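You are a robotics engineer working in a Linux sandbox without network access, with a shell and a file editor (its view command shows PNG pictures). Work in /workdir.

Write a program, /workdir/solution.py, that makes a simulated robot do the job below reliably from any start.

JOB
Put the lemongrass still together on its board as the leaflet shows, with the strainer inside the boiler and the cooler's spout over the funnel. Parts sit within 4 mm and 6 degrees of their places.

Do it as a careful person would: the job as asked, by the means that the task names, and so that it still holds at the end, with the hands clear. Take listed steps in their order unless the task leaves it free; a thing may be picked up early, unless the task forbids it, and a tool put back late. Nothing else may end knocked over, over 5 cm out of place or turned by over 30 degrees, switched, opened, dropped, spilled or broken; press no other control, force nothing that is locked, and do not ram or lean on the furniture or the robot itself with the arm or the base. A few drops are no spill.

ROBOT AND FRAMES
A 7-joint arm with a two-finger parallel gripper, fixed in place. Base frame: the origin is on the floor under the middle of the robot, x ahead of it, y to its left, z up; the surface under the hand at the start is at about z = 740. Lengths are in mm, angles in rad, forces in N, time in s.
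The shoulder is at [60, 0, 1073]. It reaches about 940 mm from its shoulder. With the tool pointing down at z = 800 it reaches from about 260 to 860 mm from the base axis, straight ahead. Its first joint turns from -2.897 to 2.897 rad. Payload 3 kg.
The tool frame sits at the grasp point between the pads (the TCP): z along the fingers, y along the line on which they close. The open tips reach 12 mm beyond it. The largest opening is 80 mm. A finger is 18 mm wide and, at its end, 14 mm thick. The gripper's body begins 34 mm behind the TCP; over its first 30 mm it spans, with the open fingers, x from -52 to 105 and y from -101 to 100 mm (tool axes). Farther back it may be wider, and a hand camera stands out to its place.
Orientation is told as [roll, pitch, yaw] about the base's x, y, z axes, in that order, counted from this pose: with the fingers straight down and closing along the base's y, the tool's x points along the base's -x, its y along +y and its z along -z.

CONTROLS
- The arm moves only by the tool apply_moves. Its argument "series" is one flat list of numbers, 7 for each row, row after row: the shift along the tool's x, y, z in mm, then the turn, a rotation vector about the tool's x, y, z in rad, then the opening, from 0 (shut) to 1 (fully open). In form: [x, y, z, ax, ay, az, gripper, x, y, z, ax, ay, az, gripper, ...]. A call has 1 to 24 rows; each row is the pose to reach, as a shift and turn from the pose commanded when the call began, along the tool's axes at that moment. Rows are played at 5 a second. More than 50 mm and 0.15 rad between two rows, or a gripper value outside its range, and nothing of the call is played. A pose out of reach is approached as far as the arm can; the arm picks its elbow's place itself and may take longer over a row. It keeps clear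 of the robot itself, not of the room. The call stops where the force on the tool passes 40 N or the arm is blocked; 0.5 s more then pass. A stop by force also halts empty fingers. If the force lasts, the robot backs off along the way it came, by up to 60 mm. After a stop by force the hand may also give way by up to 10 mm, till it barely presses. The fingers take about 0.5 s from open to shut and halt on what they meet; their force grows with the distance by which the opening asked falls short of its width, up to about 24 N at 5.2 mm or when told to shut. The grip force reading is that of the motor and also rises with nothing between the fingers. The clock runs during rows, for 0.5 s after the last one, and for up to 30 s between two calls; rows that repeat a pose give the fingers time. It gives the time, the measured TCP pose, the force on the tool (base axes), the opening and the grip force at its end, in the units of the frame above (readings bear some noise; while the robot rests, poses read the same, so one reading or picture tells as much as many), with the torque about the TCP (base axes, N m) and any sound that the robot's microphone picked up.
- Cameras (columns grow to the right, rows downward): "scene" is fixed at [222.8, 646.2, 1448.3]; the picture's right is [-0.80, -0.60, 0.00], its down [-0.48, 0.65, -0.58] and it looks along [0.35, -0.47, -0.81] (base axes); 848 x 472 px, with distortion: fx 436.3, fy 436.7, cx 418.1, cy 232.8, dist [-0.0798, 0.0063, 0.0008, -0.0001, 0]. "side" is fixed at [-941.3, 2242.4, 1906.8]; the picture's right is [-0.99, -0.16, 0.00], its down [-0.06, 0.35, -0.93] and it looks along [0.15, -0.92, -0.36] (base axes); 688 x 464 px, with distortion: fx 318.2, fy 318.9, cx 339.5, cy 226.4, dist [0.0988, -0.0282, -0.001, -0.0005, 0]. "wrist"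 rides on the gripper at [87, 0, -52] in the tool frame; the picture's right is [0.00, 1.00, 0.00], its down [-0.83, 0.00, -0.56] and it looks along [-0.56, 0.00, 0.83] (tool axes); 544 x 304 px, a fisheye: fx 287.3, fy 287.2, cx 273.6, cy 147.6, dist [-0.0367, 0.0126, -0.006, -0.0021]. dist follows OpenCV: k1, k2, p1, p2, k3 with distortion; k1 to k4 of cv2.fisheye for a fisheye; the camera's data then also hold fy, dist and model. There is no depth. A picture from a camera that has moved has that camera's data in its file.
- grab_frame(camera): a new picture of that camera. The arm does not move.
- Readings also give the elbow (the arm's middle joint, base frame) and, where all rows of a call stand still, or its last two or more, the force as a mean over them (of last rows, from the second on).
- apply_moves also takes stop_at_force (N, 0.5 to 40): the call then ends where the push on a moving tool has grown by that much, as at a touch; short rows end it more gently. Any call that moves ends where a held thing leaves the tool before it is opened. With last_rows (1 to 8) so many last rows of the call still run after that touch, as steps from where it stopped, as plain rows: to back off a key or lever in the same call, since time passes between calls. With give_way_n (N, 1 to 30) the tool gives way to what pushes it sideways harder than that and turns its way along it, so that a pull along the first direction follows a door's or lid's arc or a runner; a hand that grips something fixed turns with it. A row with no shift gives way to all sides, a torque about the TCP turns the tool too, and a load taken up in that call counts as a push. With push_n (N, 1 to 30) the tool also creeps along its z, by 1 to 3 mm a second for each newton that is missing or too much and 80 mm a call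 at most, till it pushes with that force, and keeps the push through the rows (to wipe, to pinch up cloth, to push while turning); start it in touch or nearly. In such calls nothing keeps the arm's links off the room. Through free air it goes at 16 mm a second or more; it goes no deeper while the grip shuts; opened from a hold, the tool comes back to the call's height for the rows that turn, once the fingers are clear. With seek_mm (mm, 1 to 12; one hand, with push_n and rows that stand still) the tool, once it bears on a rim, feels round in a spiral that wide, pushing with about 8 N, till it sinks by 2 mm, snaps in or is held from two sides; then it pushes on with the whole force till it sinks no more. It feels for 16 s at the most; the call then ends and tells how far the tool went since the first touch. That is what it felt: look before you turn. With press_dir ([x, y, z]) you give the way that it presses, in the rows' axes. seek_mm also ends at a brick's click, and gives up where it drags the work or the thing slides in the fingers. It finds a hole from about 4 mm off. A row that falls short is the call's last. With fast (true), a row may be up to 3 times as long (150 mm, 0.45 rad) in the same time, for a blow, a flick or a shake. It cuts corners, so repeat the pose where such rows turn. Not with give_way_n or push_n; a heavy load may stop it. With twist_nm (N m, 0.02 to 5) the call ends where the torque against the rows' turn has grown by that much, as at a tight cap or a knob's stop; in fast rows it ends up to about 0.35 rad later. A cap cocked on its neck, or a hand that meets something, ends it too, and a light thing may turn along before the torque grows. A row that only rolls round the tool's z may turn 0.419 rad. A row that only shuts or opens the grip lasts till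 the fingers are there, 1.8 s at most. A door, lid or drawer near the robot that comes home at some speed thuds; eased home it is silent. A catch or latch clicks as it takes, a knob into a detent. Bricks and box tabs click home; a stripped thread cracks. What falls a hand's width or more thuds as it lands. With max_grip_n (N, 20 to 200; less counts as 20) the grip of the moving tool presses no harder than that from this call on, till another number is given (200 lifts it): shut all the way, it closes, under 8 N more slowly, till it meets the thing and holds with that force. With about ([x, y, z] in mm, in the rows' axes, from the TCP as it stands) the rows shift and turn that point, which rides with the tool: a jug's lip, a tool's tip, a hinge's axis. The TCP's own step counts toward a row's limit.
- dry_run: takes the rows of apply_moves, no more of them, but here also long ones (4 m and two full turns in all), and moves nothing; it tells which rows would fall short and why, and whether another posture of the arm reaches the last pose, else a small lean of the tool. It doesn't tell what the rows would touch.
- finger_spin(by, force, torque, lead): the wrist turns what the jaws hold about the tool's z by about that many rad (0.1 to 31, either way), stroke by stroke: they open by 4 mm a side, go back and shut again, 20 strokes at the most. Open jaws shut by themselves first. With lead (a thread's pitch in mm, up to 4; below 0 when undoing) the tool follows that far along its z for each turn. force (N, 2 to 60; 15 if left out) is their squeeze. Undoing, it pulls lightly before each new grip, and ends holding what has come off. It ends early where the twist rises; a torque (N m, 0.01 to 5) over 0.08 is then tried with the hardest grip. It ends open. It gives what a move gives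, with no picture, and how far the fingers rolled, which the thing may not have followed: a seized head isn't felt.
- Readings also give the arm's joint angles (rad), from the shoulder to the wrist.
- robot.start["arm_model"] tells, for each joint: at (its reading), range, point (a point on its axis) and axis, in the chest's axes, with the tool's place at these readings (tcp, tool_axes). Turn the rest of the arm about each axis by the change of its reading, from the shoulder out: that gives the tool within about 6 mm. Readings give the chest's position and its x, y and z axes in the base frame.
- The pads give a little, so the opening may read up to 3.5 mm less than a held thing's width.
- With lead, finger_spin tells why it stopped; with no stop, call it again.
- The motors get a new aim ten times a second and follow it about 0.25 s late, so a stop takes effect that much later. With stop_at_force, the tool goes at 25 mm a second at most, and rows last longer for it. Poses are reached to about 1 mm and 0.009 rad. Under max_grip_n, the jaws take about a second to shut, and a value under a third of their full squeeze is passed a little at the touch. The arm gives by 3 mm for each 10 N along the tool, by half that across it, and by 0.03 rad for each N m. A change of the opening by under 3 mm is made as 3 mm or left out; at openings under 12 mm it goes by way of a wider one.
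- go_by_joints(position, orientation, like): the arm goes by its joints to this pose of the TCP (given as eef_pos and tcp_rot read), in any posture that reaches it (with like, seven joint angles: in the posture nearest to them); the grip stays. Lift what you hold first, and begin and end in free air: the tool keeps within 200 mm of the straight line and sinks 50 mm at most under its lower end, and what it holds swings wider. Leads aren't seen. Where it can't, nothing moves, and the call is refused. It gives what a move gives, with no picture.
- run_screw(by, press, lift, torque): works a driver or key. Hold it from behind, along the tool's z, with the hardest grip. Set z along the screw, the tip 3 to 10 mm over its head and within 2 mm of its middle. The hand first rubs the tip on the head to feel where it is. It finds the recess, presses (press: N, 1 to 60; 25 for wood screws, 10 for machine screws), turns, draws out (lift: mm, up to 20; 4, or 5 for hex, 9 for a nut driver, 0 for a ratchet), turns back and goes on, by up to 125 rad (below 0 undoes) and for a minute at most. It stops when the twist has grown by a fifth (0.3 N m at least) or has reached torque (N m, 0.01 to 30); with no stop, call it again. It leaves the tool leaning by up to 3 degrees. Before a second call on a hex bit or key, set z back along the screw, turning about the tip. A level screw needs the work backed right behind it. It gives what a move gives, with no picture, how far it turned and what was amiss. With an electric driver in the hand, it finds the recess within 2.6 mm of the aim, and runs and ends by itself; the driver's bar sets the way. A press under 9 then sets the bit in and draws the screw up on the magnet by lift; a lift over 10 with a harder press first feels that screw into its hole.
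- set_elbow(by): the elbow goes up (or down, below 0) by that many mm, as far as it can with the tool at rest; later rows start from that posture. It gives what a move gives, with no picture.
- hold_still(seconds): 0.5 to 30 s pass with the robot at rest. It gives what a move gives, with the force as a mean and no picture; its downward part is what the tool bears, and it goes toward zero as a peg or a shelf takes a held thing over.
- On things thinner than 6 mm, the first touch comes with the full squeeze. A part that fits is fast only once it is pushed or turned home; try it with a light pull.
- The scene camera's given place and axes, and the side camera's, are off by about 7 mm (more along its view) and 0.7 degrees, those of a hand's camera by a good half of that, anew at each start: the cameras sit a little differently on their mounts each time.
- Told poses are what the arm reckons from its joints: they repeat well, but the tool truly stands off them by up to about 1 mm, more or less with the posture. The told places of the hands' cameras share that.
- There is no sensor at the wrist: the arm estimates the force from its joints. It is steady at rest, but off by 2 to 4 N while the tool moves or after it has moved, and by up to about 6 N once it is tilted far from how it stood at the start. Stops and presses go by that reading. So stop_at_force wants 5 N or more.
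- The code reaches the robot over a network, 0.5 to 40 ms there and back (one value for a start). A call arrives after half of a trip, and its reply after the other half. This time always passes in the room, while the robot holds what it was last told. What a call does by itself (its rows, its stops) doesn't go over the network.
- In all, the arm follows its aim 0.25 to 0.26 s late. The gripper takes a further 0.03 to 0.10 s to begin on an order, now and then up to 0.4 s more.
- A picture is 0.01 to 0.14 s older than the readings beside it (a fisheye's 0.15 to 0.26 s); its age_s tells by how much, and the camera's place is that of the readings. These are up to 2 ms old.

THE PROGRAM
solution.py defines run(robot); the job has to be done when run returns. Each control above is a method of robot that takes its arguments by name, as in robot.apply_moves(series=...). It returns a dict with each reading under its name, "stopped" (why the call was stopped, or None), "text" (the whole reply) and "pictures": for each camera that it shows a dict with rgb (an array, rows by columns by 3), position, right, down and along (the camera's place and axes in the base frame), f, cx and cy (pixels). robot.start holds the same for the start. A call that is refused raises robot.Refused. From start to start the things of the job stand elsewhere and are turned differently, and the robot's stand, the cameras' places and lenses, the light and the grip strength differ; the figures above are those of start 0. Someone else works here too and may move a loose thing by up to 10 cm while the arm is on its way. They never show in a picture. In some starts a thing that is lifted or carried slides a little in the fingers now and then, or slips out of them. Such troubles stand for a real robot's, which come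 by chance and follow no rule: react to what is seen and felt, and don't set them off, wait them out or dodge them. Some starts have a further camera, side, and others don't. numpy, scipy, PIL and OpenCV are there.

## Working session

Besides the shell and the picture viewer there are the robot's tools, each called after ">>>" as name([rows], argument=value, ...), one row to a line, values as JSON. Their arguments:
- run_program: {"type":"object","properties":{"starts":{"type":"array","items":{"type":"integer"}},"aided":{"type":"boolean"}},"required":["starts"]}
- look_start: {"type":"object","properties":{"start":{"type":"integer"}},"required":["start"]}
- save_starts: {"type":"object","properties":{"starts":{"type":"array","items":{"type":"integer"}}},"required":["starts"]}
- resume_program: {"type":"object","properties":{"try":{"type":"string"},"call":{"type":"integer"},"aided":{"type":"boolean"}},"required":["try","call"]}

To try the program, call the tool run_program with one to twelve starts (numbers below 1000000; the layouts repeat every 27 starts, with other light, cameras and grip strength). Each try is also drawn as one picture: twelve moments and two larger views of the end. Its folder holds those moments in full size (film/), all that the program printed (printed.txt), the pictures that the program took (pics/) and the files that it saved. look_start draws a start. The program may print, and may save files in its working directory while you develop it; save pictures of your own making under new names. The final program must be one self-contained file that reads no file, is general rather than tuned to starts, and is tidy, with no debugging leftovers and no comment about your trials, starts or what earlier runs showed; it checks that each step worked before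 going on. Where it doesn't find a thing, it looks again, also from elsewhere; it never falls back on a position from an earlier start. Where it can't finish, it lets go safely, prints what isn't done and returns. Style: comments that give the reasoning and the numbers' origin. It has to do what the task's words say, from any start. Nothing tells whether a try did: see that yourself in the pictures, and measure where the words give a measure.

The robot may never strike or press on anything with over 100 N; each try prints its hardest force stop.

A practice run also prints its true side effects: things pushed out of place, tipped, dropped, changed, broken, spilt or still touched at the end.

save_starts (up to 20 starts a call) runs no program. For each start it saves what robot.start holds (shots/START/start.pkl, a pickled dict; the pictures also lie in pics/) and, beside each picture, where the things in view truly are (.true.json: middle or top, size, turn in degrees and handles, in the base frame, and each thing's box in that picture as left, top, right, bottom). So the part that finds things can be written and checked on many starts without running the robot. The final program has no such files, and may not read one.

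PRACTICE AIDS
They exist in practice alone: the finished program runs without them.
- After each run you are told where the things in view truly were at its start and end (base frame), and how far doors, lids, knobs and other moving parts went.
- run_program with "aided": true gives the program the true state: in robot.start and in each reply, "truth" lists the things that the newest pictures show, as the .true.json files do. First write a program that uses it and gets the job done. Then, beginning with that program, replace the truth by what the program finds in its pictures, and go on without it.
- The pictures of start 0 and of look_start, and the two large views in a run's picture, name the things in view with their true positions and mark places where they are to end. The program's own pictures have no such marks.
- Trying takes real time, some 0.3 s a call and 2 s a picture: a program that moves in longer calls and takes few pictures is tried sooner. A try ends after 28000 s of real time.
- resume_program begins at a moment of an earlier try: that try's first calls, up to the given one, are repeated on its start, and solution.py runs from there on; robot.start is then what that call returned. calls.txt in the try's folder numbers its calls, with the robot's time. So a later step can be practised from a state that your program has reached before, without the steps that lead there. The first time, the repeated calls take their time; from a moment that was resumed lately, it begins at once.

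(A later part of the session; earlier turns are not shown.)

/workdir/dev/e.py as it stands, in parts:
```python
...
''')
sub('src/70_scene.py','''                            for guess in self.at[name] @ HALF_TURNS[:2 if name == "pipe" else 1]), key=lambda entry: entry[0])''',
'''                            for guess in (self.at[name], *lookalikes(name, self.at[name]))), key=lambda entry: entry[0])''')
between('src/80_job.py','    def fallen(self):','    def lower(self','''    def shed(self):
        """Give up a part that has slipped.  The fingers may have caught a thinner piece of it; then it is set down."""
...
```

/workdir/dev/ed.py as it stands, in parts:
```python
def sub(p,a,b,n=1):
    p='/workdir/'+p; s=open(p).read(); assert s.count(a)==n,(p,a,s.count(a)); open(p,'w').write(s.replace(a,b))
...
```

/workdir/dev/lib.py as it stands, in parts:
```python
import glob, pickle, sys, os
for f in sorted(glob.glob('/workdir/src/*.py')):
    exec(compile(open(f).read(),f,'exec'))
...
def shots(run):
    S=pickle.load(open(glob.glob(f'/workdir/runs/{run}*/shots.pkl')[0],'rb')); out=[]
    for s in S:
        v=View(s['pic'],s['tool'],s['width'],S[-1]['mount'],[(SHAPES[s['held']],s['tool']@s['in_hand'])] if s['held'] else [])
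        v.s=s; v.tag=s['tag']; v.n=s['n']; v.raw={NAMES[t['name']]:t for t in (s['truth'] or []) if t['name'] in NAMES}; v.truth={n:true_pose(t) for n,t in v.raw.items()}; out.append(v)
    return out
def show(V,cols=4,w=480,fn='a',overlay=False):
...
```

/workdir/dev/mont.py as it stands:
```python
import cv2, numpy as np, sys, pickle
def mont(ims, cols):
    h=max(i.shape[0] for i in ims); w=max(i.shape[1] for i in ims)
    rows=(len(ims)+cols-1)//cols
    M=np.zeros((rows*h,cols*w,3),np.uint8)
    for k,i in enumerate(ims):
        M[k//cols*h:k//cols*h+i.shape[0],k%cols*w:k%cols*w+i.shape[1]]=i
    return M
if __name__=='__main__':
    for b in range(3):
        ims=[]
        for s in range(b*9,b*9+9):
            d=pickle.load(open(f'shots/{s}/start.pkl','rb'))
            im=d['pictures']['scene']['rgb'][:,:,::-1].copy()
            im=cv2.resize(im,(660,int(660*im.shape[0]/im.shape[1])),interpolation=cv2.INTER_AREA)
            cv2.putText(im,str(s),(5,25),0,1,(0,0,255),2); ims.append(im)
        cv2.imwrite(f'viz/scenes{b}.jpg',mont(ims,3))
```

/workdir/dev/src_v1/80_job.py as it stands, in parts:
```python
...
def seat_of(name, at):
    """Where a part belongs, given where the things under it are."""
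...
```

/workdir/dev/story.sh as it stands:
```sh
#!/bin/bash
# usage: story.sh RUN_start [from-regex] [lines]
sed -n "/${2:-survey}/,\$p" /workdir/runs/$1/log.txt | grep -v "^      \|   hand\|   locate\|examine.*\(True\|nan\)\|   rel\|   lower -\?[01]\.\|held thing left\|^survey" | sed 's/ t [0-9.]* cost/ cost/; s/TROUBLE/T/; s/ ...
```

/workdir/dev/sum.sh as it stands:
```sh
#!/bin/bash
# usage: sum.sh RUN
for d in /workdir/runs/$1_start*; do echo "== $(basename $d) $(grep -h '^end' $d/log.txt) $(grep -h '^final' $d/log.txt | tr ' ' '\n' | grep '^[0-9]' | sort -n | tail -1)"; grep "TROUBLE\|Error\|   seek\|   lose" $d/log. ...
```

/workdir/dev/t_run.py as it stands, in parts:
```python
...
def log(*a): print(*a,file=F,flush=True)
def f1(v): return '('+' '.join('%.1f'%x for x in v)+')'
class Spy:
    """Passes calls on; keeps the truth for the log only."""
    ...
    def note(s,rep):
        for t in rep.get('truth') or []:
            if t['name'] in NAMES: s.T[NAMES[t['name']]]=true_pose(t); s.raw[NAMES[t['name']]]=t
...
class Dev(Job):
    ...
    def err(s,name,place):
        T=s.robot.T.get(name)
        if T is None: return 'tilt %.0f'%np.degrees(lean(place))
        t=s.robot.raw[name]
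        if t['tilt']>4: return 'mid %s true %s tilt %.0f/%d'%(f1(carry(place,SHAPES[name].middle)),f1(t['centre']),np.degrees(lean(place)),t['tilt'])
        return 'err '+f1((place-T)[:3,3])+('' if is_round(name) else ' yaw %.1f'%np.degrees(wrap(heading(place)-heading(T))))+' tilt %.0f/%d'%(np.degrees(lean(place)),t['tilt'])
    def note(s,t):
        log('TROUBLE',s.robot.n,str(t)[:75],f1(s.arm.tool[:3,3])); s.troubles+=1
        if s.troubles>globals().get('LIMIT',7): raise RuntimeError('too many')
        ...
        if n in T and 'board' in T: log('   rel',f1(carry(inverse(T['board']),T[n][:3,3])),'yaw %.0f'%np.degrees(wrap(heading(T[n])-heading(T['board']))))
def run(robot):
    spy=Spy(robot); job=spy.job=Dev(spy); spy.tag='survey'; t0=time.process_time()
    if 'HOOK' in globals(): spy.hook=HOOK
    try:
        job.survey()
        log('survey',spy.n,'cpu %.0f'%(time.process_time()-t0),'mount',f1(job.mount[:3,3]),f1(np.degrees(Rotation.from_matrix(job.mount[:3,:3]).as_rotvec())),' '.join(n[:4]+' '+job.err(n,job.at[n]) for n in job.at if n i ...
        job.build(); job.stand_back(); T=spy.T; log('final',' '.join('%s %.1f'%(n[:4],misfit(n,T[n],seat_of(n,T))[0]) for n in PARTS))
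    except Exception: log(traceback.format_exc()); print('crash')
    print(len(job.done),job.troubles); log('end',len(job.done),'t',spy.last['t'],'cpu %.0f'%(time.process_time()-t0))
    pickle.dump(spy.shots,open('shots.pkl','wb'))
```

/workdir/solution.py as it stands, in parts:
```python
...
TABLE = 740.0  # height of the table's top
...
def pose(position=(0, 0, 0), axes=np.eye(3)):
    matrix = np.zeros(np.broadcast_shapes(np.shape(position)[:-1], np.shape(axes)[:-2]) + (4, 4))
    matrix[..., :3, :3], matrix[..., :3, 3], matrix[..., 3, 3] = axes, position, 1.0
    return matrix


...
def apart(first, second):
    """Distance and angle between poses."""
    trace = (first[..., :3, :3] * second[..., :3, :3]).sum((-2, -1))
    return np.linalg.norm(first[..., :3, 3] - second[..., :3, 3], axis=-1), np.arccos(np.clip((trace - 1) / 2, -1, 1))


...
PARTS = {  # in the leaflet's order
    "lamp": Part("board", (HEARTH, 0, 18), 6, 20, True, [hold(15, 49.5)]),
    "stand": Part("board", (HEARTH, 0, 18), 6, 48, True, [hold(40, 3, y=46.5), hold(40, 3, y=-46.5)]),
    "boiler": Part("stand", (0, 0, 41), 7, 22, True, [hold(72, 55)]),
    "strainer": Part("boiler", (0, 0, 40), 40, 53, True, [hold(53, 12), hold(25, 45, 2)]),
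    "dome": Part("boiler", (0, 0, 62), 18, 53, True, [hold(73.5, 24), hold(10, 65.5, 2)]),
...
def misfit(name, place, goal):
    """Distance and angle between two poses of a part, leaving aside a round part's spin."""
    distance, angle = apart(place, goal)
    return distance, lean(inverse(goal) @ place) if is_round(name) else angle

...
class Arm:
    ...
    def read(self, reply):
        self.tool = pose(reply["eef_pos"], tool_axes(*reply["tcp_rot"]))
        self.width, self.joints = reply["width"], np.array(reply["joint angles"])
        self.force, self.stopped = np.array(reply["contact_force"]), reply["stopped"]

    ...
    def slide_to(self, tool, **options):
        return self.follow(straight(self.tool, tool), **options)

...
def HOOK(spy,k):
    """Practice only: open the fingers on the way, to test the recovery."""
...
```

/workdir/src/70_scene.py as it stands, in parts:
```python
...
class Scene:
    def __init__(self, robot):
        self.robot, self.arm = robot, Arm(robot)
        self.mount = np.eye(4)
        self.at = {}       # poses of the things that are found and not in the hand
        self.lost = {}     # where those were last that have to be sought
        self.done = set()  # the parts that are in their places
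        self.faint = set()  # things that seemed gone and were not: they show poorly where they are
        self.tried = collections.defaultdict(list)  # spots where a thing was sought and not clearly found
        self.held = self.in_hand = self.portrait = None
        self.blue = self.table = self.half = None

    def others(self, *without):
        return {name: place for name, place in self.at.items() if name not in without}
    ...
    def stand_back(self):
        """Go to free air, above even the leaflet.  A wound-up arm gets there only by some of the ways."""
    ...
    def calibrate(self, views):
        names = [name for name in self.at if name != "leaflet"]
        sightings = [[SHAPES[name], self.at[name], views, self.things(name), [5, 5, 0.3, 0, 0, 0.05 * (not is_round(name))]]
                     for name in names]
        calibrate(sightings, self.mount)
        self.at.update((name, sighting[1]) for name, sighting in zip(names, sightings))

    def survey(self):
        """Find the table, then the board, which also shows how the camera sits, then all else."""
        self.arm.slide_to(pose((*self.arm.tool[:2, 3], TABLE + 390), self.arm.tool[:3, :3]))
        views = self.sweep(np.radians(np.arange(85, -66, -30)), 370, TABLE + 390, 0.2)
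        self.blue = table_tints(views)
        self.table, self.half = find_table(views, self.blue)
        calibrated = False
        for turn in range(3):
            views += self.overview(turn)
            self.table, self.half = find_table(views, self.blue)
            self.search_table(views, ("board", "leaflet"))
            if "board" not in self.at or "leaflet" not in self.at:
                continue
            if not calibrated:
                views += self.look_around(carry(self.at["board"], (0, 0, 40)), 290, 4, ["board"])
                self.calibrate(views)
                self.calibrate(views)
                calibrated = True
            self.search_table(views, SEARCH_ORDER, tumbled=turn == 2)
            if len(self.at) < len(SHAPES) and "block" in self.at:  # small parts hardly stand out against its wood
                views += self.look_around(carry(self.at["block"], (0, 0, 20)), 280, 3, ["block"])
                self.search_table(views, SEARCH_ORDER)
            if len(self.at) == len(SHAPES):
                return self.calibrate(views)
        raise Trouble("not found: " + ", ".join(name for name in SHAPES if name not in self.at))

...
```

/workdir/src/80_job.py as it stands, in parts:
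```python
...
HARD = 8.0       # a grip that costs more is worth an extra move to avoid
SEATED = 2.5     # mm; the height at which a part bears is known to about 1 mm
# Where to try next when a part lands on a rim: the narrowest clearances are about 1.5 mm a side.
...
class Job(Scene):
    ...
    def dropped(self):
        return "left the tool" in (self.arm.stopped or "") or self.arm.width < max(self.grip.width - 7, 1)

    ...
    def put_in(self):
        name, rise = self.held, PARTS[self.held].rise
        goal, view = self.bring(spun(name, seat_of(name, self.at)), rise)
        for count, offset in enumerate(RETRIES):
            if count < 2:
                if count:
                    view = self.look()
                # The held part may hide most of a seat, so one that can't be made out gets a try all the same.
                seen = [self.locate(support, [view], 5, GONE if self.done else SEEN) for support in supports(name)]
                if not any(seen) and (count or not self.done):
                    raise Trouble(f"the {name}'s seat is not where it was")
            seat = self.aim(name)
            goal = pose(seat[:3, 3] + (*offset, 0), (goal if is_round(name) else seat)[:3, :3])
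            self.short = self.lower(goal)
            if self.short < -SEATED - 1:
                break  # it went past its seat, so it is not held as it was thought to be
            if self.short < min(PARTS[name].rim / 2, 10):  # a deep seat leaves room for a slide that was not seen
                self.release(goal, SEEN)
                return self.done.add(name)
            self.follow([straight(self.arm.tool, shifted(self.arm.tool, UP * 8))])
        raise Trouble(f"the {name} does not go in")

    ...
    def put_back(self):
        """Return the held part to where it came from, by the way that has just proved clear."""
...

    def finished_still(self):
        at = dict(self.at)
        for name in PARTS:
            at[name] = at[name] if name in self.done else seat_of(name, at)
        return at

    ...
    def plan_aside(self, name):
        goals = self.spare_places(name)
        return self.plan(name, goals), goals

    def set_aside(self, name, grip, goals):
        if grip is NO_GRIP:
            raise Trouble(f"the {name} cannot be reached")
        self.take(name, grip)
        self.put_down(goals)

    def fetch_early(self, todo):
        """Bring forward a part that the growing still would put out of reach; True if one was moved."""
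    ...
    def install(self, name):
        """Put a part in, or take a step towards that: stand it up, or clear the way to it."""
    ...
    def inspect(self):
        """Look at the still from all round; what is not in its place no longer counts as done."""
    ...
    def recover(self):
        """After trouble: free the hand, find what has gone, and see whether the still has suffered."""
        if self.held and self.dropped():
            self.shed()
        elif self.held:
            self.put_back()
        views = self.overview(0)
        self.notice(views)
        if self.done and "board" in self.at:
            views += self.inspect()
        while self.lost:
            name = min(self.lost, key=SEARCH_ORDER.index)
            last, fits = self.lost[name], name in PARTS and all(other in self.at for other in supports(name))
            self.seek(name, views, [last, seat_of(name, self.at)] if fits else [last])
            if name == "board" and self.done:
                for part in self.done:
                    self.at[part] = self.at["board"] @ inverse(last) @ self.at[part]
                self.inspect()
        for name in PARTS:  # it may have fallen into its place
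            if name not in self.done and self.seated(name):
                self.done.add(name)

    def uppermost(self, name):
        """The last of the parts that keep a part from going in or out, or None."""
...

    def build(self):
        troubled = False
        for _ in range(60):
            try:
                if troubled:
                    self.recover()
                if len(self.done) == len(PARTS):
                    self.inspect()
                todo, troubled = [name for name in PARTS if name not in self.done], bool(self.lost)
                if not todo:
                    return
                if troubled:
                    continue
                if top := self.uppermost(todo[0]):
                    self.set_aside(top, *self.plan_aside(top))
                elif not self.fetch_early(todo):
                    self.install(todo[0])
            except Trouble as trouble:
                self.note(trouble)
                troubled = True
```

```bash
cd /workdir/dev && cat ed.py && cat > e1.py <<'EOF'
from ed import *
import re
p='src/70_scene.py'
s=open('/workdir/'+p).read()
s=re.sub(r'^( +self\.score = [^\n]*)$', r'\1  # DEV', s, flags=re.M)
open('/workdir/'+p,'w').write(s)
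p='src/80_job.py'
s=open('/workdir/'+p).read()
s=s.replace('self.short','short')
i=s.index('    def build(self):')
s=s[:i]+'''    def step(self):
        """Do the next thing that the leaflet asks for, or that has to come before it."""
        todo = [name for name in PARTS if name not in self.done]
        if top := self.uppermost(todo[0]):
            self.set_aside(top, *self.plan_aside(top))
        elif not self.fetch_early(todo):
            self.install(todo[0])

    def build(self):
        """Work until the still is seen to be whole, or until no more headway is made."""
        troubled, most, fruitless = False, 0, 0
        while fruitless < PATIENCE:
            try:
                if not self.surveyed:
                    self.survey()
                elif troubled or self.lost:
                    self.recover()
                elif len(self.done) < len(PARTS):
                    self.step()
                else:
                    self.inspect()
                    if len(self.done) == len(PARTS) and not self.lost:
                        return True
                troubled = False
            except (Trouble, self.robot.Refused) as trouble:
                print(f"Looking again: {trouble}.")
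                self.note(trouble)  # DEV
                troubled = True
            most, fruitless = max(most, len(self.done)), 0 if len(self.done) > most else fruitless + 1
        return False

    def withdraw(self):
        """Leave the hand empty and clear of everything."""
        try:
            if self.held:
                self.free_hand()
        except (Trouble, self.robot.Refused):
            if self.held:
                self.shed()
        try:
            self.stand_back()
        except (Trouble, self.robot.Refused) as trouble:
            print(f"The hand stays where it is: {trouble}.")


def run(robot):
    job = Job(robot)
    finished = job.build()
    job.withdraw()
    missing = [name for name in PARTS if name not in job.done]
    if finished:
        print("The still is put together.")
    else:
        print("Not done: " + (", ".join(missing) + " not in place." if missing else "the last check of the still."))
'''
s=s.replace('''        """After trouble: free the hand, find what has gone, and see whether the still has suffered."""
        if self.held and self.dropped():
            self.shed()
        elif self.held:
            self.put_back()
''','''        """After trouble: free the hand, find what has gone, and see whether the still has suffered."""
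        if self.held:
            self.free_hand()
''')
s=s.replace('''    def finished_still(self):''','''    def free_hand(self):
        return self.shed() if self.dropped() else self.put_back()

    def finished_still(self):''')
s=s.replace('''SEATED = 2.5 ''','''PATIENCE = 30    # moves and searches without a further part in place; taking the still apart and rebuilding it needs 20
SEATED = 2.5 ''')
open('/workdir/'+p,'w').write(s)
p='src/70_scene.py'
sub(p,'''        self.blue = self.table = self.half = None
''','''        self.blue = self.table = self.half = None
        self.surveyed = False
''')
sub(p,'''        self.arm.slide_to(pose((*self.arm.tool[:2, 3], TABLE + 390), self.arm.tool[:3, :3]))
''','''        self.at, self.table = {}, None
        self.arm.slide_to(pose((*self.arm.tool[:2, 3], TABLE + 390), self.arm.tool[:3, :3]))
''')
sub(p,'''                return self.calibrate(views)
''','''                self.surveyed = True
                return self.calibrate(views)
''')
EOF
python3 e1.py && cat > build.sh <<'EOF'
#!/bin/bash
# usage: build.sh [extra dev files]  -> solution.py ; without extras the DEV lines are left out
cd /workdir
if [ $# -eq 0 ]; then cat src/*.py | grep -v '# DEV$' > solution.py; else cat src/*.py "$@" > solution.py; fi
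python3 -c "import ast;ast.parse(open('solution.py').read())" && wc -l solution.py
EOF
python3 - <<'EOF'
s=open('/workdir/dev/t_run.py').read()
a=s.index('def run(robot):')
s=s[:a]+'''    def survey(s):
        spy=s.robot; spy.tag='survey'; super().survey()
        log('survey',spy.n,'mount',f1(s.mount[:3,3]),f1(np.degrees(Rotation.from_matrix(s.mount[:3,:3]).as_rotvec())),' '.join(n[:4]+' '+s.err(n,s.at[n]) for n in s.at if n in spy.T and (apart(s.at[n],spy.T[n])[0]>2.5 or n in('cooler','pipe'))))
    def nudge(s,name):
        log('   nudge',name,s.err(name,s.at[name])); return super().nudge(name)
    def shed(s):
        log('   shed',s.held); return super().shed()
_print=print
def print(*a,**k):
    if 'file' in k: _print(*a,**k)
def run(robot):
    spy=Spy(robot); job=spy.job=Dev(spy); t0=time.process_time()
    if 'HOOK' in globals(): spy.hook=HOOK
    try:
        ok=job.build(); job.withdraw(); T=spy.T
        if T: log('final',' '.join('%s %.1f'%(n[:4],misfit(n,T[n],seat_of(n,T))[0]) for n in PARTS))
    except Exception: log(traceback.format_exc()); _print('crash')
    _print(len(job.done),job.troubles); log('end',len(job.done),'t',spy.last['t'],'cpu %.0f'%(time.process_time()-t0))
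    pickle.dump(spy.shots,open('shots.pkl','wb'))
'''
open('/workdir/dev/t_run.py','w').write(s)
EOF
cd /workdir && dev/build.sh dev/t_run.py; cat dev/lib.py | head -50
```

```text
def sub(p,a,b,n=1):
    p='/workdir/'+p; s=open(p).read(); assert s.count(a)==n,(p,a,s.count(a)); open(p,'w').write(s.replace(a,b))
def between(p,a,b,new):
    p='/workdir/'+p; s=open(p).read(); i=s.index(a); j=s.index(b,i) if b else len(s); open(p,'w').write(s[:i]+new+s[j:])
1984 solution.py
import glob, pickle, sys, os
for f in sorted(glob.glob('/workdir/src/*.py')):
    exec(compile(open(f).read(),f,'exec'))
sys.path.insert(0,'/workdir/dev')
from mont import mont
from base import rpy2R
NAMES={'still board':'board','spirit lamp':'lamp','black pot stand':'stand','copper boiler':'boiler','lemongrass strainer':'strainer','copper dome':'dome','amber bottle':'bottle','small funnel':'funnel','copper cooler':'cooler','copper pipe':'pipe','thermometer':'thermometer','drilled block':'block','leaflet':'leaflet'}
def true_pose(t):
    n=NAMES[t['name']]; y=np.radians(t['yaw']); P=upright(*t['centre'][:2],t['foot_top_z'][0],y)
    if n=='cooler': P=P@pose((-24,0,0))
    return P
def load(run):
    S=pickle.load(open(f'/workdir/runs/{run}/shots.pkl','rb')); mount=np.eye(4); out=[]
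    for tag,r in S:
        if 'arm' not in r: continue
        v=View(r['pictures']['wrist'],pose(r['arm']['eef_pos'],rpy2R(r['arm']['tcp_rot'])),r['arm'].get('width',80),mount)
        v.tag=NAMES.get(tag,tag); v.truth={NAMES[t['name']]:true_pose(t) for t in r['truth'] if t['name'] in NAMES}; out.append(v)
    return out,mount
def draw(v,items,sc=4,crop=None,pad=12,size=None):
    px=[v.outline(s,p,o,2.5)[1:] for s,p,o in items]
    allp=np.vstack([p for p,n in px]+[np.zeros((0,2))])
    H,W=v.rgb.shape[:2]
    if crop is None and len(allp): crop=[max(0,int(allp[:,0].min()-pad)),max(0,int(allp[:,1].min()-pad)),min(W,int(allp[:,0].max()+pad)),min(H,int(allp[:,1].max()+pad))]
    if crop is None: crop=[0,0,W,H]
    if size: sc=size/max(crop[2]-crop[0],crop[3]-crop[1])
    im=(v.rgb*(0.6+0.4*v.free[...,None]))[crop[1]:crop[3],crop[0]:crop[2],::-1].astype(np.uint8)
    im=cv2.resize(im,None,fx=sc,fy=sc,interpolation=cv2.INTER_CUBIC)
    for p,n in px:
        if not len(p): continue
        gap,cl=v.edge_near(p,n,1.5)
        for q,g,c in zip(p,gap,cl):
            cv2.circle(im,tuple(np.rint(((q-crop[:2]+0.5)*sc-0.5)*8).astype(int)),8,(0,255,0) if c>0.3 and abs(g)<0.6 else (255,0,255),-1,cv2.LINE_AA,3)
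    return np.ascontiguousarray(im[::-1,::-1])
def shots(run):
    S=pickle.load(open(glob.glob(f'/workdir/runs/{run}*/shots.pkl')[0],'rb')); out=[]
    for s in S:
        v=View(s['pic'],s['tool'],s['width'],S[-1]['mount'],[(SHAPES[s['held']],s['tool']@s['in_hand'])] if s['held'] else [])
        v.s=s; v.tag=s['tag']; v.n=s['n']; v.raw={NAMES[t['name']]:t for t in (s['truth'] or []) if t['name'] in NAMES}; v.truth={n:true_pose(t) for n,t in v.raw.items()}; out.append(v)
    return out
def show(V,cols=4,w=480,fn='a',overlay=False):
    ims=[]
    for v in V:
        if overlay:
            at=dict(v.s['at']); th=[(SHAPES[n],p) for n,p in at.items()]
            im=draw(v,[(s,p,th) for s,p in th+v.load],sc=w/544,crop=[0,0,544,304])
        else: im=np.ascontiguousarray(cv2.resize(v.rgb[::-1,::-1,::-1].astype(np.uint8),(w,int(w*304/544)),interpolation=cv2.INTER_AREA if w<544 else cv2.INTER_CUBIC))
        cv2.putText(im,f'{v.n} {v.tag}',(4,16),0,0.55,(0,0,255),2); ims.append(im)
    cv2.imwrite(f'/workdir/viz/{fn}.jpg',mont(ims,cols))
def surveys(fn='/workdir/dev/surveys.pkl'):
    for name,pics,T in pickle.load(open(fn,'rb')):
```

>>> run_program(starts=[40,41,42,43,44,45,46,47,48], aided=true)

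```text
start 40: the program ran to its end; ended at 716 s after 367 calls; force stops 0; side effects: none; picture: runs/028_start40/film.png
truly, at the start (base frame, mm): still board middle [559.0, 276.0, 799.0], turned -45.0 degrees; spirit lamp middle [507.0, 93.0, 758.0], turned -100.0 degrees; black pot stand middle [284.0, 344.0, 764.0], turned 97.0 degrees; copper boiler middle [443.0, 493.0, 780.0], turned -46.0 degrees; lemongrass strainer middle [228.0, 457.0, 771.0], turned 92.0 degrees; copper dome middle [348.0, 625.0, 781.0], turned 152.0 degrees; amber bottle middle [605.0, 79.0, 769.0], turned 23.0 degrees; small funnel middle [689.0, 301.0, 758.0], turned 148.0 degrees; copper cooler middle [683.0, -39.0, 791.0], turned -58.0 degrees; copper pipe middle [719.0, 24.0, 769.0], turned 136.0 degrees; thermometer middle [763.0, 222.0, 756.0], turned 86.0 degrees
truly, at the end (base frame, mm): still board middle [559.0, 276.0, 799.0], turned -45.0 degrees; black pot stand middle [499.0, 337.0, 782.0], turned 111.0 degrees; copper boiler middle [500.0, 337.0, 839.0], turned -46.0 degrees; copper dome middle [500.0, 337.0, 902.0], turned 152.0 degrees; amber bottle middle [638.0, 197.0, 787.0], turned 23.0 degrees; small funnel middle [637.0, 198.0, 819.0], turned 43.0 degrees; copper cooler middle [603.0, 231.0, 891.0], turned -44.0 degrees; copper pipe middle [543.0, 292.0, 958.0], turned -46.0 degrees; thermometer middle [514.0, 321.0, 991.0], turned 86.0 degrees; leaflet middle [749.0, 480.0, 873.0], turned -46.0 degrees
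10 1

start 41: the program ran to its end; ended at 2477 s after 1034 calls; force stops 0; side effects: none; picture: runs/028_start41/film.png
truly, at the start (base frame, mm): still board middle [494.0, 315.0, 799.0], turned 139.0 degrees; spirit lamp middle [383.0, 226.0, 758.0], turned -51.0 degrees; black pot stand middle [73.0, 589.0, 764.0], turned 129.0 degrees; copper boiler middle [232.0, 445.0, 780.0], turned -52.0 degrees; lemongrass strainer middle [419.0, 623.0, 771.0], turned -161.0 degrees; copper dome middle [283.0, 654.0, 781.0], turned 124.0 degrees; amber bottle middle [662.0, -19.0, 769.0], turned -174.0 degrees; small funnel middle [465.0, 143.0, 758.0], turned -12.0 degrees; copper cooler middle [586.0, 68.0, 791.0], turned 41.0 degrees; copper pipe middle [699.0, 360.0, 769.0], turned 153.0 degrees; thermometer middle [838.0, 223.0, 756.0], turned -115.0 degrees; leaflet middle [783.0, 511.0, 873.0], turned -51.0 degrees; drilled block middle [732.0, 166.0, 748.0], turned -45.0 degrees
truly, at the end (base frame, mm): still board middle [541.0, 356.0, 799.0], turned 138.0 degrees; spirit lamp middle [606.0, 300.0, 776.0], turned 12.0 degrees; black pot stand middle [604.0, 300.0, 782.0], turned -107.0 degrees; copper boiler middle [232.0, 445.0, 780.0], turned -52.0 degrees; lemongrass strainer middle [419.0, 623.0, 771.0], turned -161.0 degrees; copper dome middle [283.0, 654.0, 781.0], turned 124.0 degrees; amber bottle middle [662.0, -19.0, 769.0], turned -174.0 degrees; small funnel middle [465.0, 143.0, 758.0], turned -12.0 degrees; copper cooler middle [586.0, 68.0, 791.0], turned 41.0 degrees; copper pipe middle [699.0, 360.0, 769.0], turned 153.0 degrees; thermometer middle [838.0, 223.0, 756.0], turned -115.0 degrees; leaflet middle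 [783.0, 511.0, 873.0], turned -51.0 degrees
crash
1 8

start 42: the program ran to its end; ended at 699 s after 347 calls; force stops 0; side effects: none; picture: runs/028_start42/film.png
truly, at the start (base frame, mm): still board middle [518.0, 469.0, 799.0], turned -42.0 degrees; spirit lamp middle [352.0, 442.0, 758.0], turned -49.0 degrees; black pot stand middle [224.0, 485.0, 764.0], turned 52.0 degrees; copper boiler middle [305.0, 609.0, 780.0], turned 37.0 degrees; lemongrass strainer middle [381.0, 353.0, 771.0], turned -6.0 degrees; copper dome middle [396.0, 734.0, 781.0], turned 122.0 degrees; amber bottle middle [700.0, 310.0, 769.0], turned 38.0 degrees; small funnel middle [770.0, 282.0, 758.0], turned 120.0 degrees; copper cooler middle [628.0, 161.0, 791.0], turned 163.0 degrees; copper pipe middle [892.0, 177.0, 773.0], turned -28.0 degrees; thermometer middle [712.0, 109.0, 756.0], turned 126.0 degrees
truly, at the end (base frame, mm): still board middle [518.0, 469.0, 799.0], turned -42.0 degrees; black pot stand middle [455.0, 525.0, 782.0], turned 55.0 degrees; copper boiler middle [455.0, 526.0, 839.0], turned 40.0 degrees; copper dome middle [455.0, 527.0, 902.0], turned 125.0 degrees; amber bottle middle [601.0, 394.0, 787.0], turned 41.0 degrees; small funnel middle [601.0, 395.0, 819.0], turned 110.0 degrees; copper cooler middle [565.0, 426.0, 891.0], turned -42.0 degrees; copper pipe middle [502.0, 484.0, 958.0], turned -42.0 degrees; thermometer middle [470.0, 512.0, 991.0], turned 129.0 degrees; leaflet middle [803.0, 539.0, 873.0], turned -51.0 degrees
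10 1

start 43: the program ran to its end; ended at 1619 s after 767 calls; force stops 0; side effects: none; picture: runs/028_start43/film.png
truly, at the start (base frame, mm): still board middle [557.0, 339.0, 799.0], turned -47.0 degrees; spirit lamp middle [201.0, 550.0, 758.0], turned -19.0 degrees; black pot stand middle [251.0, 439.0, 764.0], turned 129.0 degrees; copper boiler middle [391.0, 500.0, 780.0], turned 124.0 degrees; lemongrass strainer middle [191.0, 651.0, 771.0], turned -41.0 degrees; copper dome middle [409.0, 675.0, 781.0], turned 61.0 degrees; amber bottle middle [755.0, -18.0, 769.0], turned -12.0 degrees; small funnel middle [453.0, 254.0, 758.0], turned -11.0 degrees; copper cooler middle [653.0, 66.0, 791.0], turned -75.0 degrees; copper pipe middle [673.0, 432.0, 769.0], turned -25.0 degrees; thermometer middle [503.0, 172.0, 756.0], turned -128.0 degrees
truly, at the end (base frame, mm): still board middle [557.0, 339.0, 799.0], turned -47.0 degrees; black pot stand middle [499.0, 401.0, 782.0], turned 112.0 degrees; copper boiler middle [499.0, 399.0, 839.0], turned 122.0 degrees; copper dome middle [500.0, 398.0, 902.0], turned 57.0 degrees; copper cooler middle [601.0, 291.0, 891.0], turned -50.0 degrees; copper pipe middle [543.0, 352.0, 963.0], turned -46.0 degrees; thermometer middle [313.0, 475.0, 758.0], turned -141.0 degrees; leaflet middle [717.0, 651.0, 873.0], turned -37.0 degrees
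crash
9 8

start 44: the program ran to its end; ended at 590 s after 299 calls; force stops 0; side effects: none; picture: runs/028_start44/film.png
truly, at the start (base frame, mm): still board middle [351.0, 362.0, 799.0], turned 39.0 degrees; spirit lamp middle [150.0, 367.0, 758.0], turned 160.0 degrees; black pot stand middle [22.0, 528.0, 764.0], turned -79.0 degrees; copper boiler middle [249.0, 506.0, 780.0], turned 137.0 degrees; lemongrass strainer middle [158.0, 653.0, 771.0], turned -20.0 degrees; copper dome middle [322.0, 619.0, 781.0], turned 97.0 degrees; amber bottle middle [576.0, 59.0, 769.0], turned -25.0 degrees; small funnel middle [593.0, 300.0, 758.0], turned 56.0 degrees; copper cooler middle [403.0, 137.0, 791.0], turned -44.0 degrees; copper pipe middle [504.0, 285.0, 769.0], turned -131.0 degrees; thermometer middle [789.0, 306.0, 756.0], turned 43.0 degrees; leaflet middle [608.0, 614.0, 873.0], turned -45.0 degrees
truly, at the end (base frame, mm): still board middle [351.0, 362.0, 799.0], turned 39.0 degrees; spirit lamp middle [284.0, 308.0, 776.0], turned 139.0 degrees; black pot stand middle [285.0, 308.0, 782.0], turned -70.0 degrees; copper boiler middle [286.0, 308.0, 839.0], turned 132.0 degrees; lemongrass strainer middle [287.0, 308.0, 870.0], turned -26.0 degrees; copper dome middle [285.0, 307.0, 902.0], turned 91.0 degrees; amber bottle middle [438.0, 432.0, 787.0], turned 13.0 degrees; small funnel middle [438.0, 433.0, 819.0], turned 79.0 degrees; copper cooler middle [400.0, 403.0, 891.0], turned 39.0 degrees; copper pipe middle [333.0, 348.0, 958.0], turned 40.0 degrees; leaflet middle [608.0, 614.0, 873.0], turned -45.0 degrees
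10 0

start 45: the program ran to its end; ended at 949 s after 447 calls; force stops 0; side effects: none; picture: runs/028_start45/film.png
truly, at the start (base frame, mm): still board middle [626.0, 397.0, 799.0], turned 133.0 degrees; spirit lamp middle [180.0, 596.0, 758.0], turned -70.0 degrees; black pot stand middle [303.0, 449.0, 764.0], turned -93.0 degrees; copper boiler middle [438.0, 327.0, 780.0], turned 89.0 degrees; lemongrass strainer middle [395.0, 544.0, 771.0], turned 166.0 degrees; copper dome middle [464.0, 719.0, 781.0], turned 103.0 degrees; amber bottle middle [579.0, 181.0, 769.0], turned 132.0 degrees; small funnel middle [531.0, 244.0, 758.0], turned -26.0 degrees; copper cooler middle [744.0, -60.0, 791.0], turned -164.0 degrees; copper pipe middle [830.0, -23.0, 769.0], turned 129.0 degrees; thermometer middle [655.0, 171.0, 756.0], turned 39.0 degrees
truly, at the end (base frame, mm): still board middle [626.0, 397.0, 799.0], turned 133.0 degrees; black pot stand middle [684.0, 335.0, 782.0], turned -109.0 degrees; copper boiler middle [684.0, 335.0, 839.0], turned 86.0 degrees; copper dome middle [686.0, 335.0, 902.0], turned 105.0 degrees; amber bottle middle [550.0, 478.0, 787.0], turned -8.0 degrees; small funnel middle [551.0, 478.0, 819.0], turned 137.0 degrees; copper cooler middle [582.0, 443.0, 891.0], turned 133.0 degrees; copper pipe middle [642.0, 381.0, 958.0], turned 134.0 degrees; thermometer middle [671.0, 350.0, 991.0], turned 37.0 degrees; leaflet middle [835.0, 501.0, 873.0], turned -37.0 degrees
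10 3

start 46: the program ran to its end; ended at 569 s after 302 calls; force stops 0; side effects: none; picture: runs/028_start46/film.png
truly, at the start (base frame, mm): still board middle [558.0, 323.0, 799.0], turned -50.0 degrees; spirit lamp middle [292.0, 391.0, 758.0], turned -96.0 degrees; black pot stand middle [245.0, 508.0, 764.0], turned 37.0 degrees; copper boiler middle [393.0, 609.0, 780.0], turned 22.0 degrees; lemongrass strainer middle [174.0, 701.0, 771.0], turned -62.0 degrees; copper dome middle [323.0, 795.0, 781.0], turned -72.0 degrees; amber bottle middle [735.0, 423.0, 769.0], turned 8.0 degrees; small funnel middle [595.0, 483.0, 758.0], turned -140.0 degrees; copper cooler middle [426.0, 191.0, 791.0], turned -106.0 degrees; copper pipe middle [742.0, 29.0, 769.0], turned 91.0 degrees; thermometer middle [770.0, 366.0, 756.0], turned -42.0 degrees; drilled block middle [803.0, 166.0, 748.0], turned -45.0 degrees
truly, at the end (base frame, mm): still board middle [558.0, 323.0, 799.0], turned -50.0 degrees; black pot stand middle [502.0, 386.0, 782.0], turned 31.0 degrees; copper boiler middle [503.0, 386.0, 839.0], turned 17.0 degrees; lemongrass strainer middle [503.0, 386.0, 870.0], turned -67.0 degrees; copper dome middle [504.0, 386.0, 902.0], turned -61.0 degrees; amber bottle middle [630.0, 237.0, 787.0], turned 33.0 degrees; small funnel middle [631.0, 237.0, 819.0], turned 94.0 degrees; copper cooler middle [600.0, 273.0, 891.0], turned -51.0 degrees; copper pipe middle [545.0, 338.0, 958.0], turned -49.0 degrees; thermometer middle [518.0, 368.0, 991.0], turned -47.0 degrees; drilled block middle [803.0, 166.0, 748.0], turned -45.0 degrees
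10 0

start 47: the program ran to its end; ended at 734 s after 368 calls; force stops 0; side effects: none; picture: runs/028_start47/film.png
truly, at the start (base frame, mm): still board middle [341.0, 431.0, 799.0], turned -51.0 degrees; spirit lamp middle [339.0, 774.0, 758.0], turned 67.0 degrees; black pot stand middle [9.0, 590.0, 764.0], turned 33.0 degrees; copper boiler middle [195.0, 645.0, 780.0], turned 21.0 degrees; lemongrass strainer middle [62.0, 747.0, 771.0], turned 81.0 degrees; copper dome middle [188.0, 838.0, 781.0], turned 37.0 degrees; amber bottle middle [202.0, 383.0, 769.0], turned -163.0 degrees; small funnel middle [343.0, 225.0, 758.0], turned 32.0 degrees; copper cooler middle [477.0, 178.0, 791.0], turned 174.0 degrees; copper pipe middle [499.0, 477.0, 769.0], turned -11.0 degrees; thermometer middle [700.0, 344.0, 756.0], turned -87.0 degrees
truly, at the end (base frame, mm): still board middle [341.0, 431.0, 799.0], turned -51.0 degrees; black pot stand middle [287.0, 498.0, 782.0], turned 12.0 degrees; copper boiler middle [287.0, 498.0, 839.0], turned 15.0 degrees; copper dome middle [286.0, 498.0, 902.0], turned 31.0 degrees; amber bottle middle [412.0, 343.0, 787.0], turned -35.0 degrees; small funnel middle [412.0, 344.0, 819.0], turned -50.0 degrees; copper cooler middle [381.0, 382.0, 891.0], turned -51.0 degrees; copper pipe middle [327.0, 448.0, 958.0], turned -51.0 degrees; thermometer middle [301.0, 480.0, 991.0], turned -94.0 degrees
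10 1

start 48: the program ran to its end; ended at 584 s after 302 calls; force stops 0; side effects: none; picture: runs/028_start48/film.png
truly, at the start (base frame, mm): still board middle [574.0, -139.0, 799.0], turned -90.0 degrees; spirit lamp middle [449.0, -82.0, 758.0], turned 146.0 degrees; black pot stand middle [423.0, 55.0, 764.0], turned 85.0 degrees; copper boiler middle [631.0, 107.0, 780.0], turned 3.0 degrees; lemongrass strainer middle [387.0, 248.0, 771.0], turned 37.0 degrees; copper dome middle [793.0, 251.0, 781.0], turned 136.0 degrees; amber bottle middle [355.0, -49.0, 769.0], turned -78.0 degrees; small funnel middle [365.0, -415.0, 758.0], turned -40.0 degrees; copper cooler middle [421.0, -253.0, 791.0], turned -27.0 degrees; copper pipe middle [397.0, -580.0, 769.0], turned -80.0 degrees; thermometer middle [707.0, -204.0, 756.0], turned 2.0 degrees
truly, at the end (base frame, mm): still board middle [574.0, -139.0, 799.0], turned -90.0 degrees; black pot stand middle [575.0, -55.0, 782.0], turned 99.0 degrees; copper boiler middle [575.0, -55.0, 839.0], turned 3.0 degrees; copper dome middle [575.0, -53.0, 902.0], turned 135.0 degrees; amber bottle middle [574.0, -250.0, 787.0], turned -105.0 degrees; small funnel middle [574.0, -250.0, 819.0], turned 110.0 degrees; copper cooler middle [575.0, -203.0, 891.0], turned -89.0 degrees; copper pipe middle [575.0, -116.0, 958.0], turned -90.0 degrees; thermometer middle [575.0, -74.0, 991.0], turned 1.0 degrees
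10 0
```

```bash
cd /workdir && dev/sum.sh 028 130 6; dev/story.sh 028_start41 survey 60
```

```text
== 028_start40 end 10 t 716.1 cpu 85 1.5
   lose 286 thermometer mid (513.2 322.4 991.2) true (515.0 323.0 991.0) tilt 0/9
TROUBLE 286 the thermometer did not stay where it was put (526.4 299.5 1073.9)
   seek 321 thermometer 0.67 mid (514.0 324.5 992.0) true (515.0 323.0 991.0) tilt 9/9
== 028_start41 end 1 t 2477.5 cpu 536 
   lose 52 board err (-46.6 -40.7 0.1) yaw 0.8 tilt 0/0
TROUBLE 54 the lamp could not be taken: things are not where they were (382.6 226.4 842.4)
   seek 79 board 0.58 err (0.5 0.5 0.0) yaw 0.2 tilt 0/0
   lose 122 stand err (-0.4 0.8 0.0) tilt 0/0
TROUBLE 122 the stand did not stay where it was put (572.2 265.1 875.9)
TROUBLE 288 the stand is nowhere to be seen (57.3 640.3 1090.0)
== 028_start42 end 10 t 699.3 cpu 90 1.9
   lose 235 pipe err (-0.9 -0.1 -0.0) yaw 0.5 tilt 0/0
TROUBLE 237 the pipe could not be taken: things are not where they were (854.3 196.1 852.5)
   seek 275 pipe 0.44 err (-1.0 1.4 0.0) yaw 0.2 tilt 0/0
== 028_start43 end 9 t 1619.2 cpu 193 
TROUBLE 184  8: the held thing left the tool; the  (549.2 203.3 803.0)
   seek 221 funnel 0.63 mid (531.2 224.9 752.8) true (532.0 225.0 752.0) tilt 61/61
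   lose 235 thermometer mid (502.1 171.4 756.4) true (502.0 182.0 751.0) tilt 0/54
TROUBLE 237 the thermometer could not be taken: things are not where they were (502.1 171.4 844.8)
   seek 271 thermometer 0.58 mid (501.9 182.6 752.9) true (502.0 182.0 751.0) tilt 57/54
   lose 305 thermometer err (-1.3 0.2 0.0) tilt 0/1
== 028_start44 end 10 t 590.2 cpu 62 1.4
== 028_start45 end 10 t 949.5 cpu 132 2.0
TROUBLE 95  7: the held thing left the tool; the  (513.3 289.2 877.8)
   seek 130 boiler 0.59 err (0.9 -0.1 0.0) tilt 0/0
TROUBLE 181  4: the held thing left the tool; the  (465.4 719.7 842.4)
   seek 220 dome 0.53 err (2.0 -0.8 0.0) tilt 0/0
TROUBLE 345  7: the held thing left the tool; the  (773.8 65.9 811.2)
   seek 381 pipe 0.59 err (1.6 -1.4 0.0) yaw -0.2 tilt 0/0
== 028_start46 end 10 t 569.2 cpu 64 2.5
== 028_start47 end 10 t 734.2 cpu 76 1.7
   lose 289 thermometer mid (303.0 478.8 990.9) true (302.0 479.0 991.0) tilt 0/10
TROUBLE 289 the thermometer did not stay where it was put (298.9 481.1 1078.4)
   seek 322 thermometer 0.71 mid (301.0 479.2 991.6) true (302.0 479.0 991.0) tilt 10/10
== 028_start48 end 10 t 584.1 cpu 61 2.0
lamp call 49 cost 4.4 lean 0 pitch 0 width 50
   lose 52 board err (-46.6 -40.7 0.1) yaw 0.8 tilt 0/0
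T 54 the lamp could not be taken:
   seek 79 board 0.58 err (0.5 0.5 0.0) yaw 0.2 tilt 0/0
lamp call 79 cost 4.3 lean 0 pitch 0 width 50
stand call 101 cost 1.5 lean 0 pitch 0 width 3
   lose 122 stand err (-0.4 0.8 0.0) tilt 0/0
T 122 the stand did not stay where it was put
T 288 the stand is nowhere to be seen
T 460 the stand is nowhere to be seen
T 624 the stand is nowhere to be seen
T 803 the stand is nowhere to be seen
T 948 there is no place to look from
   seek 1030 stand 0.32 err (119.2 478.0 48.3) tilt 84/0
   lose 1034 stand err (119.2 478.0 48.3) tilt 84/0
T 1034 the stand is not where it was
Traceback (most recent call last):
  File "solution.py", line 1858, in build
    self.step()
    ~~~~~~~~~^^
  File "solution.py", line 1846, in step
    self.install(todo[0])
    ~~~~~~~~~~~~^^^^^^^^^
  File "solution.py", line 1715, in install
    self.study(name)
    ~~~~~~~~~~^^^^^^
  File "solution.py", line 1954, in study
    s.robot.tag='study '+name; r=super().study(name); log('   study',s.robot.n,name,'%.2f'%s.score,s.err(name,
  File "solution.py", line 1406, in study
    raise Trouble(f"the {name} is not where it was")
<run_path>.Trouble: the stand is not where it was

During handling of the above exception, another exception occurred:

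Traceback (most recent call last):
  File "solution.py", line 1980, in run
    ok=job.build(); job.withdraw(); T=spy.T
  File "solution.py", line 1866, in build
    self.note(trouble)  # DEV
    ~~~~~~~~~^^^^^^^^^
  File "solution.py", line 1936, in note
    if s.troubles>globals().get('LIMIT',7): raise RuntimeError('too many')
RuntimeError: too many

end 1 t 2477.5 cpu 536
```

```bash
cd /workdir && dev/story.sh 028_start43 survey 80
```

```text
lamp call 48 cost 3.7 lean 0 pitch 0 width 50
stand call 69 cost 1.8 lean 0 pitch 0 width 3
boiler call 89 cost 1.6 lean 0 pitch 0 width 55
strainer call 109 cost 2.3 lean 0 pitch 0 width 12
dome call 130 cost 1.2 lean 0 pitch 0 width 24
bottle call 149 cost 3.6 lean 20 pitch 20 width 19
funnel call 170 cost 1.4 lean 0 pitch 0 width 40
   shed funnel
   seek 221 funnel 0.63 mid (531.2 224.9 752.8) true (532.0 225.0 752.0) tilt 61/61
   study 232 funnel 0.66 mid (531.1 224.9 752.9) true (532.0 225.0 752.0) tilt 61/61
thermometer call 232 cost 0.9 lean 0 pitch 0 width 36
   lose 235 thermometer mid (502.1 171.4 756.4) true (502.0 182.0 751.0) tilt 0/54
T 237 the thermometer could not be taken:
   seek 271 thermometer 0.58 mid (501.9 182.6 752.9) true (502.0 182.0 751.0) tilt 57/54
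   study 282 funnel 0.63 mid (531.4 224.9 752.9) true (532.0 225.0 752.0) tilt 61/61
thermometer call 282 cost 10.2 lean 13 pitch 60 width 36
   aside
   lose 305 thermometer err (-1.3 0.2 0.0) tilt 0/1
T 305 the thermometer did not stay where it was put
   seek 344 thermometer 0.54 err (0.9 1.5 0.2) tilt 4/1
   study 359 funnel 0.67 mid (531.2 224.7 752.9) true (532.0 225.0 752.0) tilt 61/61
cooler call 359 cost 0.3 lean 0 pitch 0 width 54
   aside
   study 394 funnel 0.61 mid (531.1 224.6 753.0) true (532.0 225.0 752.0) tilt 62/61
funnel call 394 cost 15.0 lean 8 pitch 70 width 40
   shed funnel
   seek 444 funnel 0.63 mid (564.8 207.4 752.8) true (565.0 208.0 752.0) tilt 61/61
   study 455 funnel 0.62 mid (564.8 207.5 752.9) true (565.0 208.0 752.0) tilt 61/61
   nudge funnel mid (564.8 207.5 752.9) true (565.0 208.0 752.0) tilt 61/61
   lose 455 funnel mid (564.8 207.5 752.9) true (565.0 208.0 752.0) tilt 61/61
T 464 the funnel had to be pushed clear
   seek 505 funnel 0.57 mid (643.4 153.6 752.9) true (644.0 154.0 752.0) tilt 62/61
   study 516 funnel 0.60 mid (643.4 154.0 752.9) true (644.0 154.0 752.0) tilt 61/61
funnel call 516 cost 7.1 lean 13 pitch 60 width 40
   study 550 cooler 0.82 err (-0.6 -0.2 0.0) yaw -0.6 tilt 0/0
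cooler call 550 cost 0.3 lean 0 pitch 0 width 54
   study 582 pipe 0.79 err (-1.1 0.0 0.0) yaw 0.3 tilt 0/0
pipe call 582 cost 2.8 lean 0 pitch 0 width 11
   study 618 thermometer 0.66 err (1.6 1.2 0.2) tilt 4/1
thermometer call 618 cost 0.7 lean 4 pitch 0 width 36
   shed thermometer
   seek 670 thermometer 0.58 mid (314.6 472.8 758.5) true (315.0 474.0 758.0) tilt 92/90
   study 681 thermometer 0.53 mid (315.1 473.1 758.1) true (315.0 474.0 758.0) tilt 90/90
thermometer call 681 cost 5.5 lean 10 pitch 80 width 36
   lower 15.5
   lower 15.7
   lower 15.6
   lower 15.5
   lower 18.1
   lower 18.0
   lower 6.3
   lower 7.5
   lower 6.6
   lower 6.3
   lower 6.0
   lower 6.8
   lower 6.1
   lower 7.6
T 757 the thermometer does not go in
   back
   lose 767 thermometer mid (312.4 474.3 758.7) true (313.0 475.0 758.0) tilt 93/90
T 767 the thermometer did not stay where it was put
Traceback (most recent call last):
  File "solution.py", line 1856, in build
    self.recover()
    ~~~~~~~~~~~~^^
  File "solution.py", line 1814, in recover
    self.free_hand()
    ~~~~~~~~~~~~~~^^
  File "solution.py", line 1636, in free_hand
    return self.shed() if self.dropped() else self.put_back()
  File "solution.py", line 1950, in put_back
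    log('   back'); return super().put_back()
  File "solution.py", line 1633, in put_back
    self.release(place)
    ~~~~~~~~~~~~^^^^^^^
  File "solution.py", line 1964, in release
    n=s.held; super().release(place,*a); T=s.robot.T
  File "solution.py", line 1585, in release
    raise Trouble(f"the {name} did not stay where it was put")
```

```bash
cd /workdir && sed -n '/^stand call/,$p' runs/028_start41/log.txt | grep -v "^      " | cut -c1-140 | head -24; cd dev; python3 - <<'EOF'
from lib import *
V=shots('028_start41')
W=[v for v in V if 100<=v.n<=160]
print([v.n for v in W])
show([v for v in W if v.n in (106,113,117,122)]+[v for v in W if v.tag=='inspect'][:5],cols=3,w=544)
EOF
```

```text
stand call 101 t 248.2 cost 1.5 lean 0 pitch 0 width 3
   locate 104 stand True 0.35 moved (-0.0 0.6 0.0) err (0.2 0.2 -0.3) tilt 0/0
   locate 106 stand True 0.37 moved (-0.3 0.0 0.0) err (-0.1 0.2 -0.3) tilt 0/0
   hand 112  0.74 slid (-0.1 -0.1 -0.1) (-0.3 0.0 -0.0) err (-0.1 -0.5 0.2) tilt 1/1 w 4.1
   hand 115  0.56 slid (-0.6 0.1 0.2) (-0.1 -0.0 -0.2) err (-0.4 0.2 0.2) tilt 0/0 w 4.1
   locate 115 board True 0.34 moved (-2.0 1.0 -0.0) err (-1.1 1.0 0.0) yaw 0.6 tilt 0/0
   lower -0.3
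   locate 122 stand False 0.30 moved (0.0 0.0 0.0) err (-0.4 0.8 0.0) tilt 0/0
   lose 122 stand err (-0.4 0.8 0.0) tilt 0/0
TROUBLE 122 the stand did not stay where it was put (572.2 265.1 875.9)
   locate 148 board True 0.43 moved (1.4 -0.3 0.0) err (0.3 0.7 0.0) yaw 0.3 tilt 0/0
   examine 148 lamp True 0.51 misfit 3.1 0.0 err (1.9 0.2 -0.0) tilt 0/0
TROUBLE 288 the stand is nowhere to be seen (57.3 640.3 1090.0)
   locate 317 board True 0.45 moved (0.1 -0.1 0.0) err (0.4 0.7 0.0) yaw 0.3 tilt 0/0
   examine 317 lamp True 0.52 misfit 3.1 0.0 err (1.9 0.1 -0.0) tilt 0/0
TROUBLE 460 the stand is nowhere to be seen (57.1 640.7 1090.2)
   locate 483 board True 0.43 moved (-0.0 -0.1 0.0) err (0.4 0.6 0.0) yaw 0.3 tilt 0/0
   examine 483 lamp True 0.49 misfit 3.1 0.0 err (1.9 0.0 -0.0) tilt 0/0
TROUBLE 624 the stand is nowhere to be seen (57.6 639.5 1090.2)
   locate 647 board True 0.45 moved (-0.1 -0.0 0.0) err (0.3 0.6 0.0) yaw 0.3 tilt 0/0
   examine 647 lamp True 0.49 misfit 3.1 0.0 err (1.9 0.0 -0.0) tilt 0/0
TROUBLE 803 the stand is nowhere to be seen (57.8 639.0 1090.4)
   locate 830 board True 0.45 moved (0.1 -0.0 0.0) err (0.4 0.5 0.0) yaw 0.3 tilt 0/0
   examine 830 lamp True 0.50 misfit 3.1 0.0 err (1.9 -0.1 -0.0) tilt 0/0
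[101, 104, 106, 110, 112, 115, 122, 128, 130, 132, 134, 136, 139, 141, 143, 145, 148, 152, 154, 156, 159]
```

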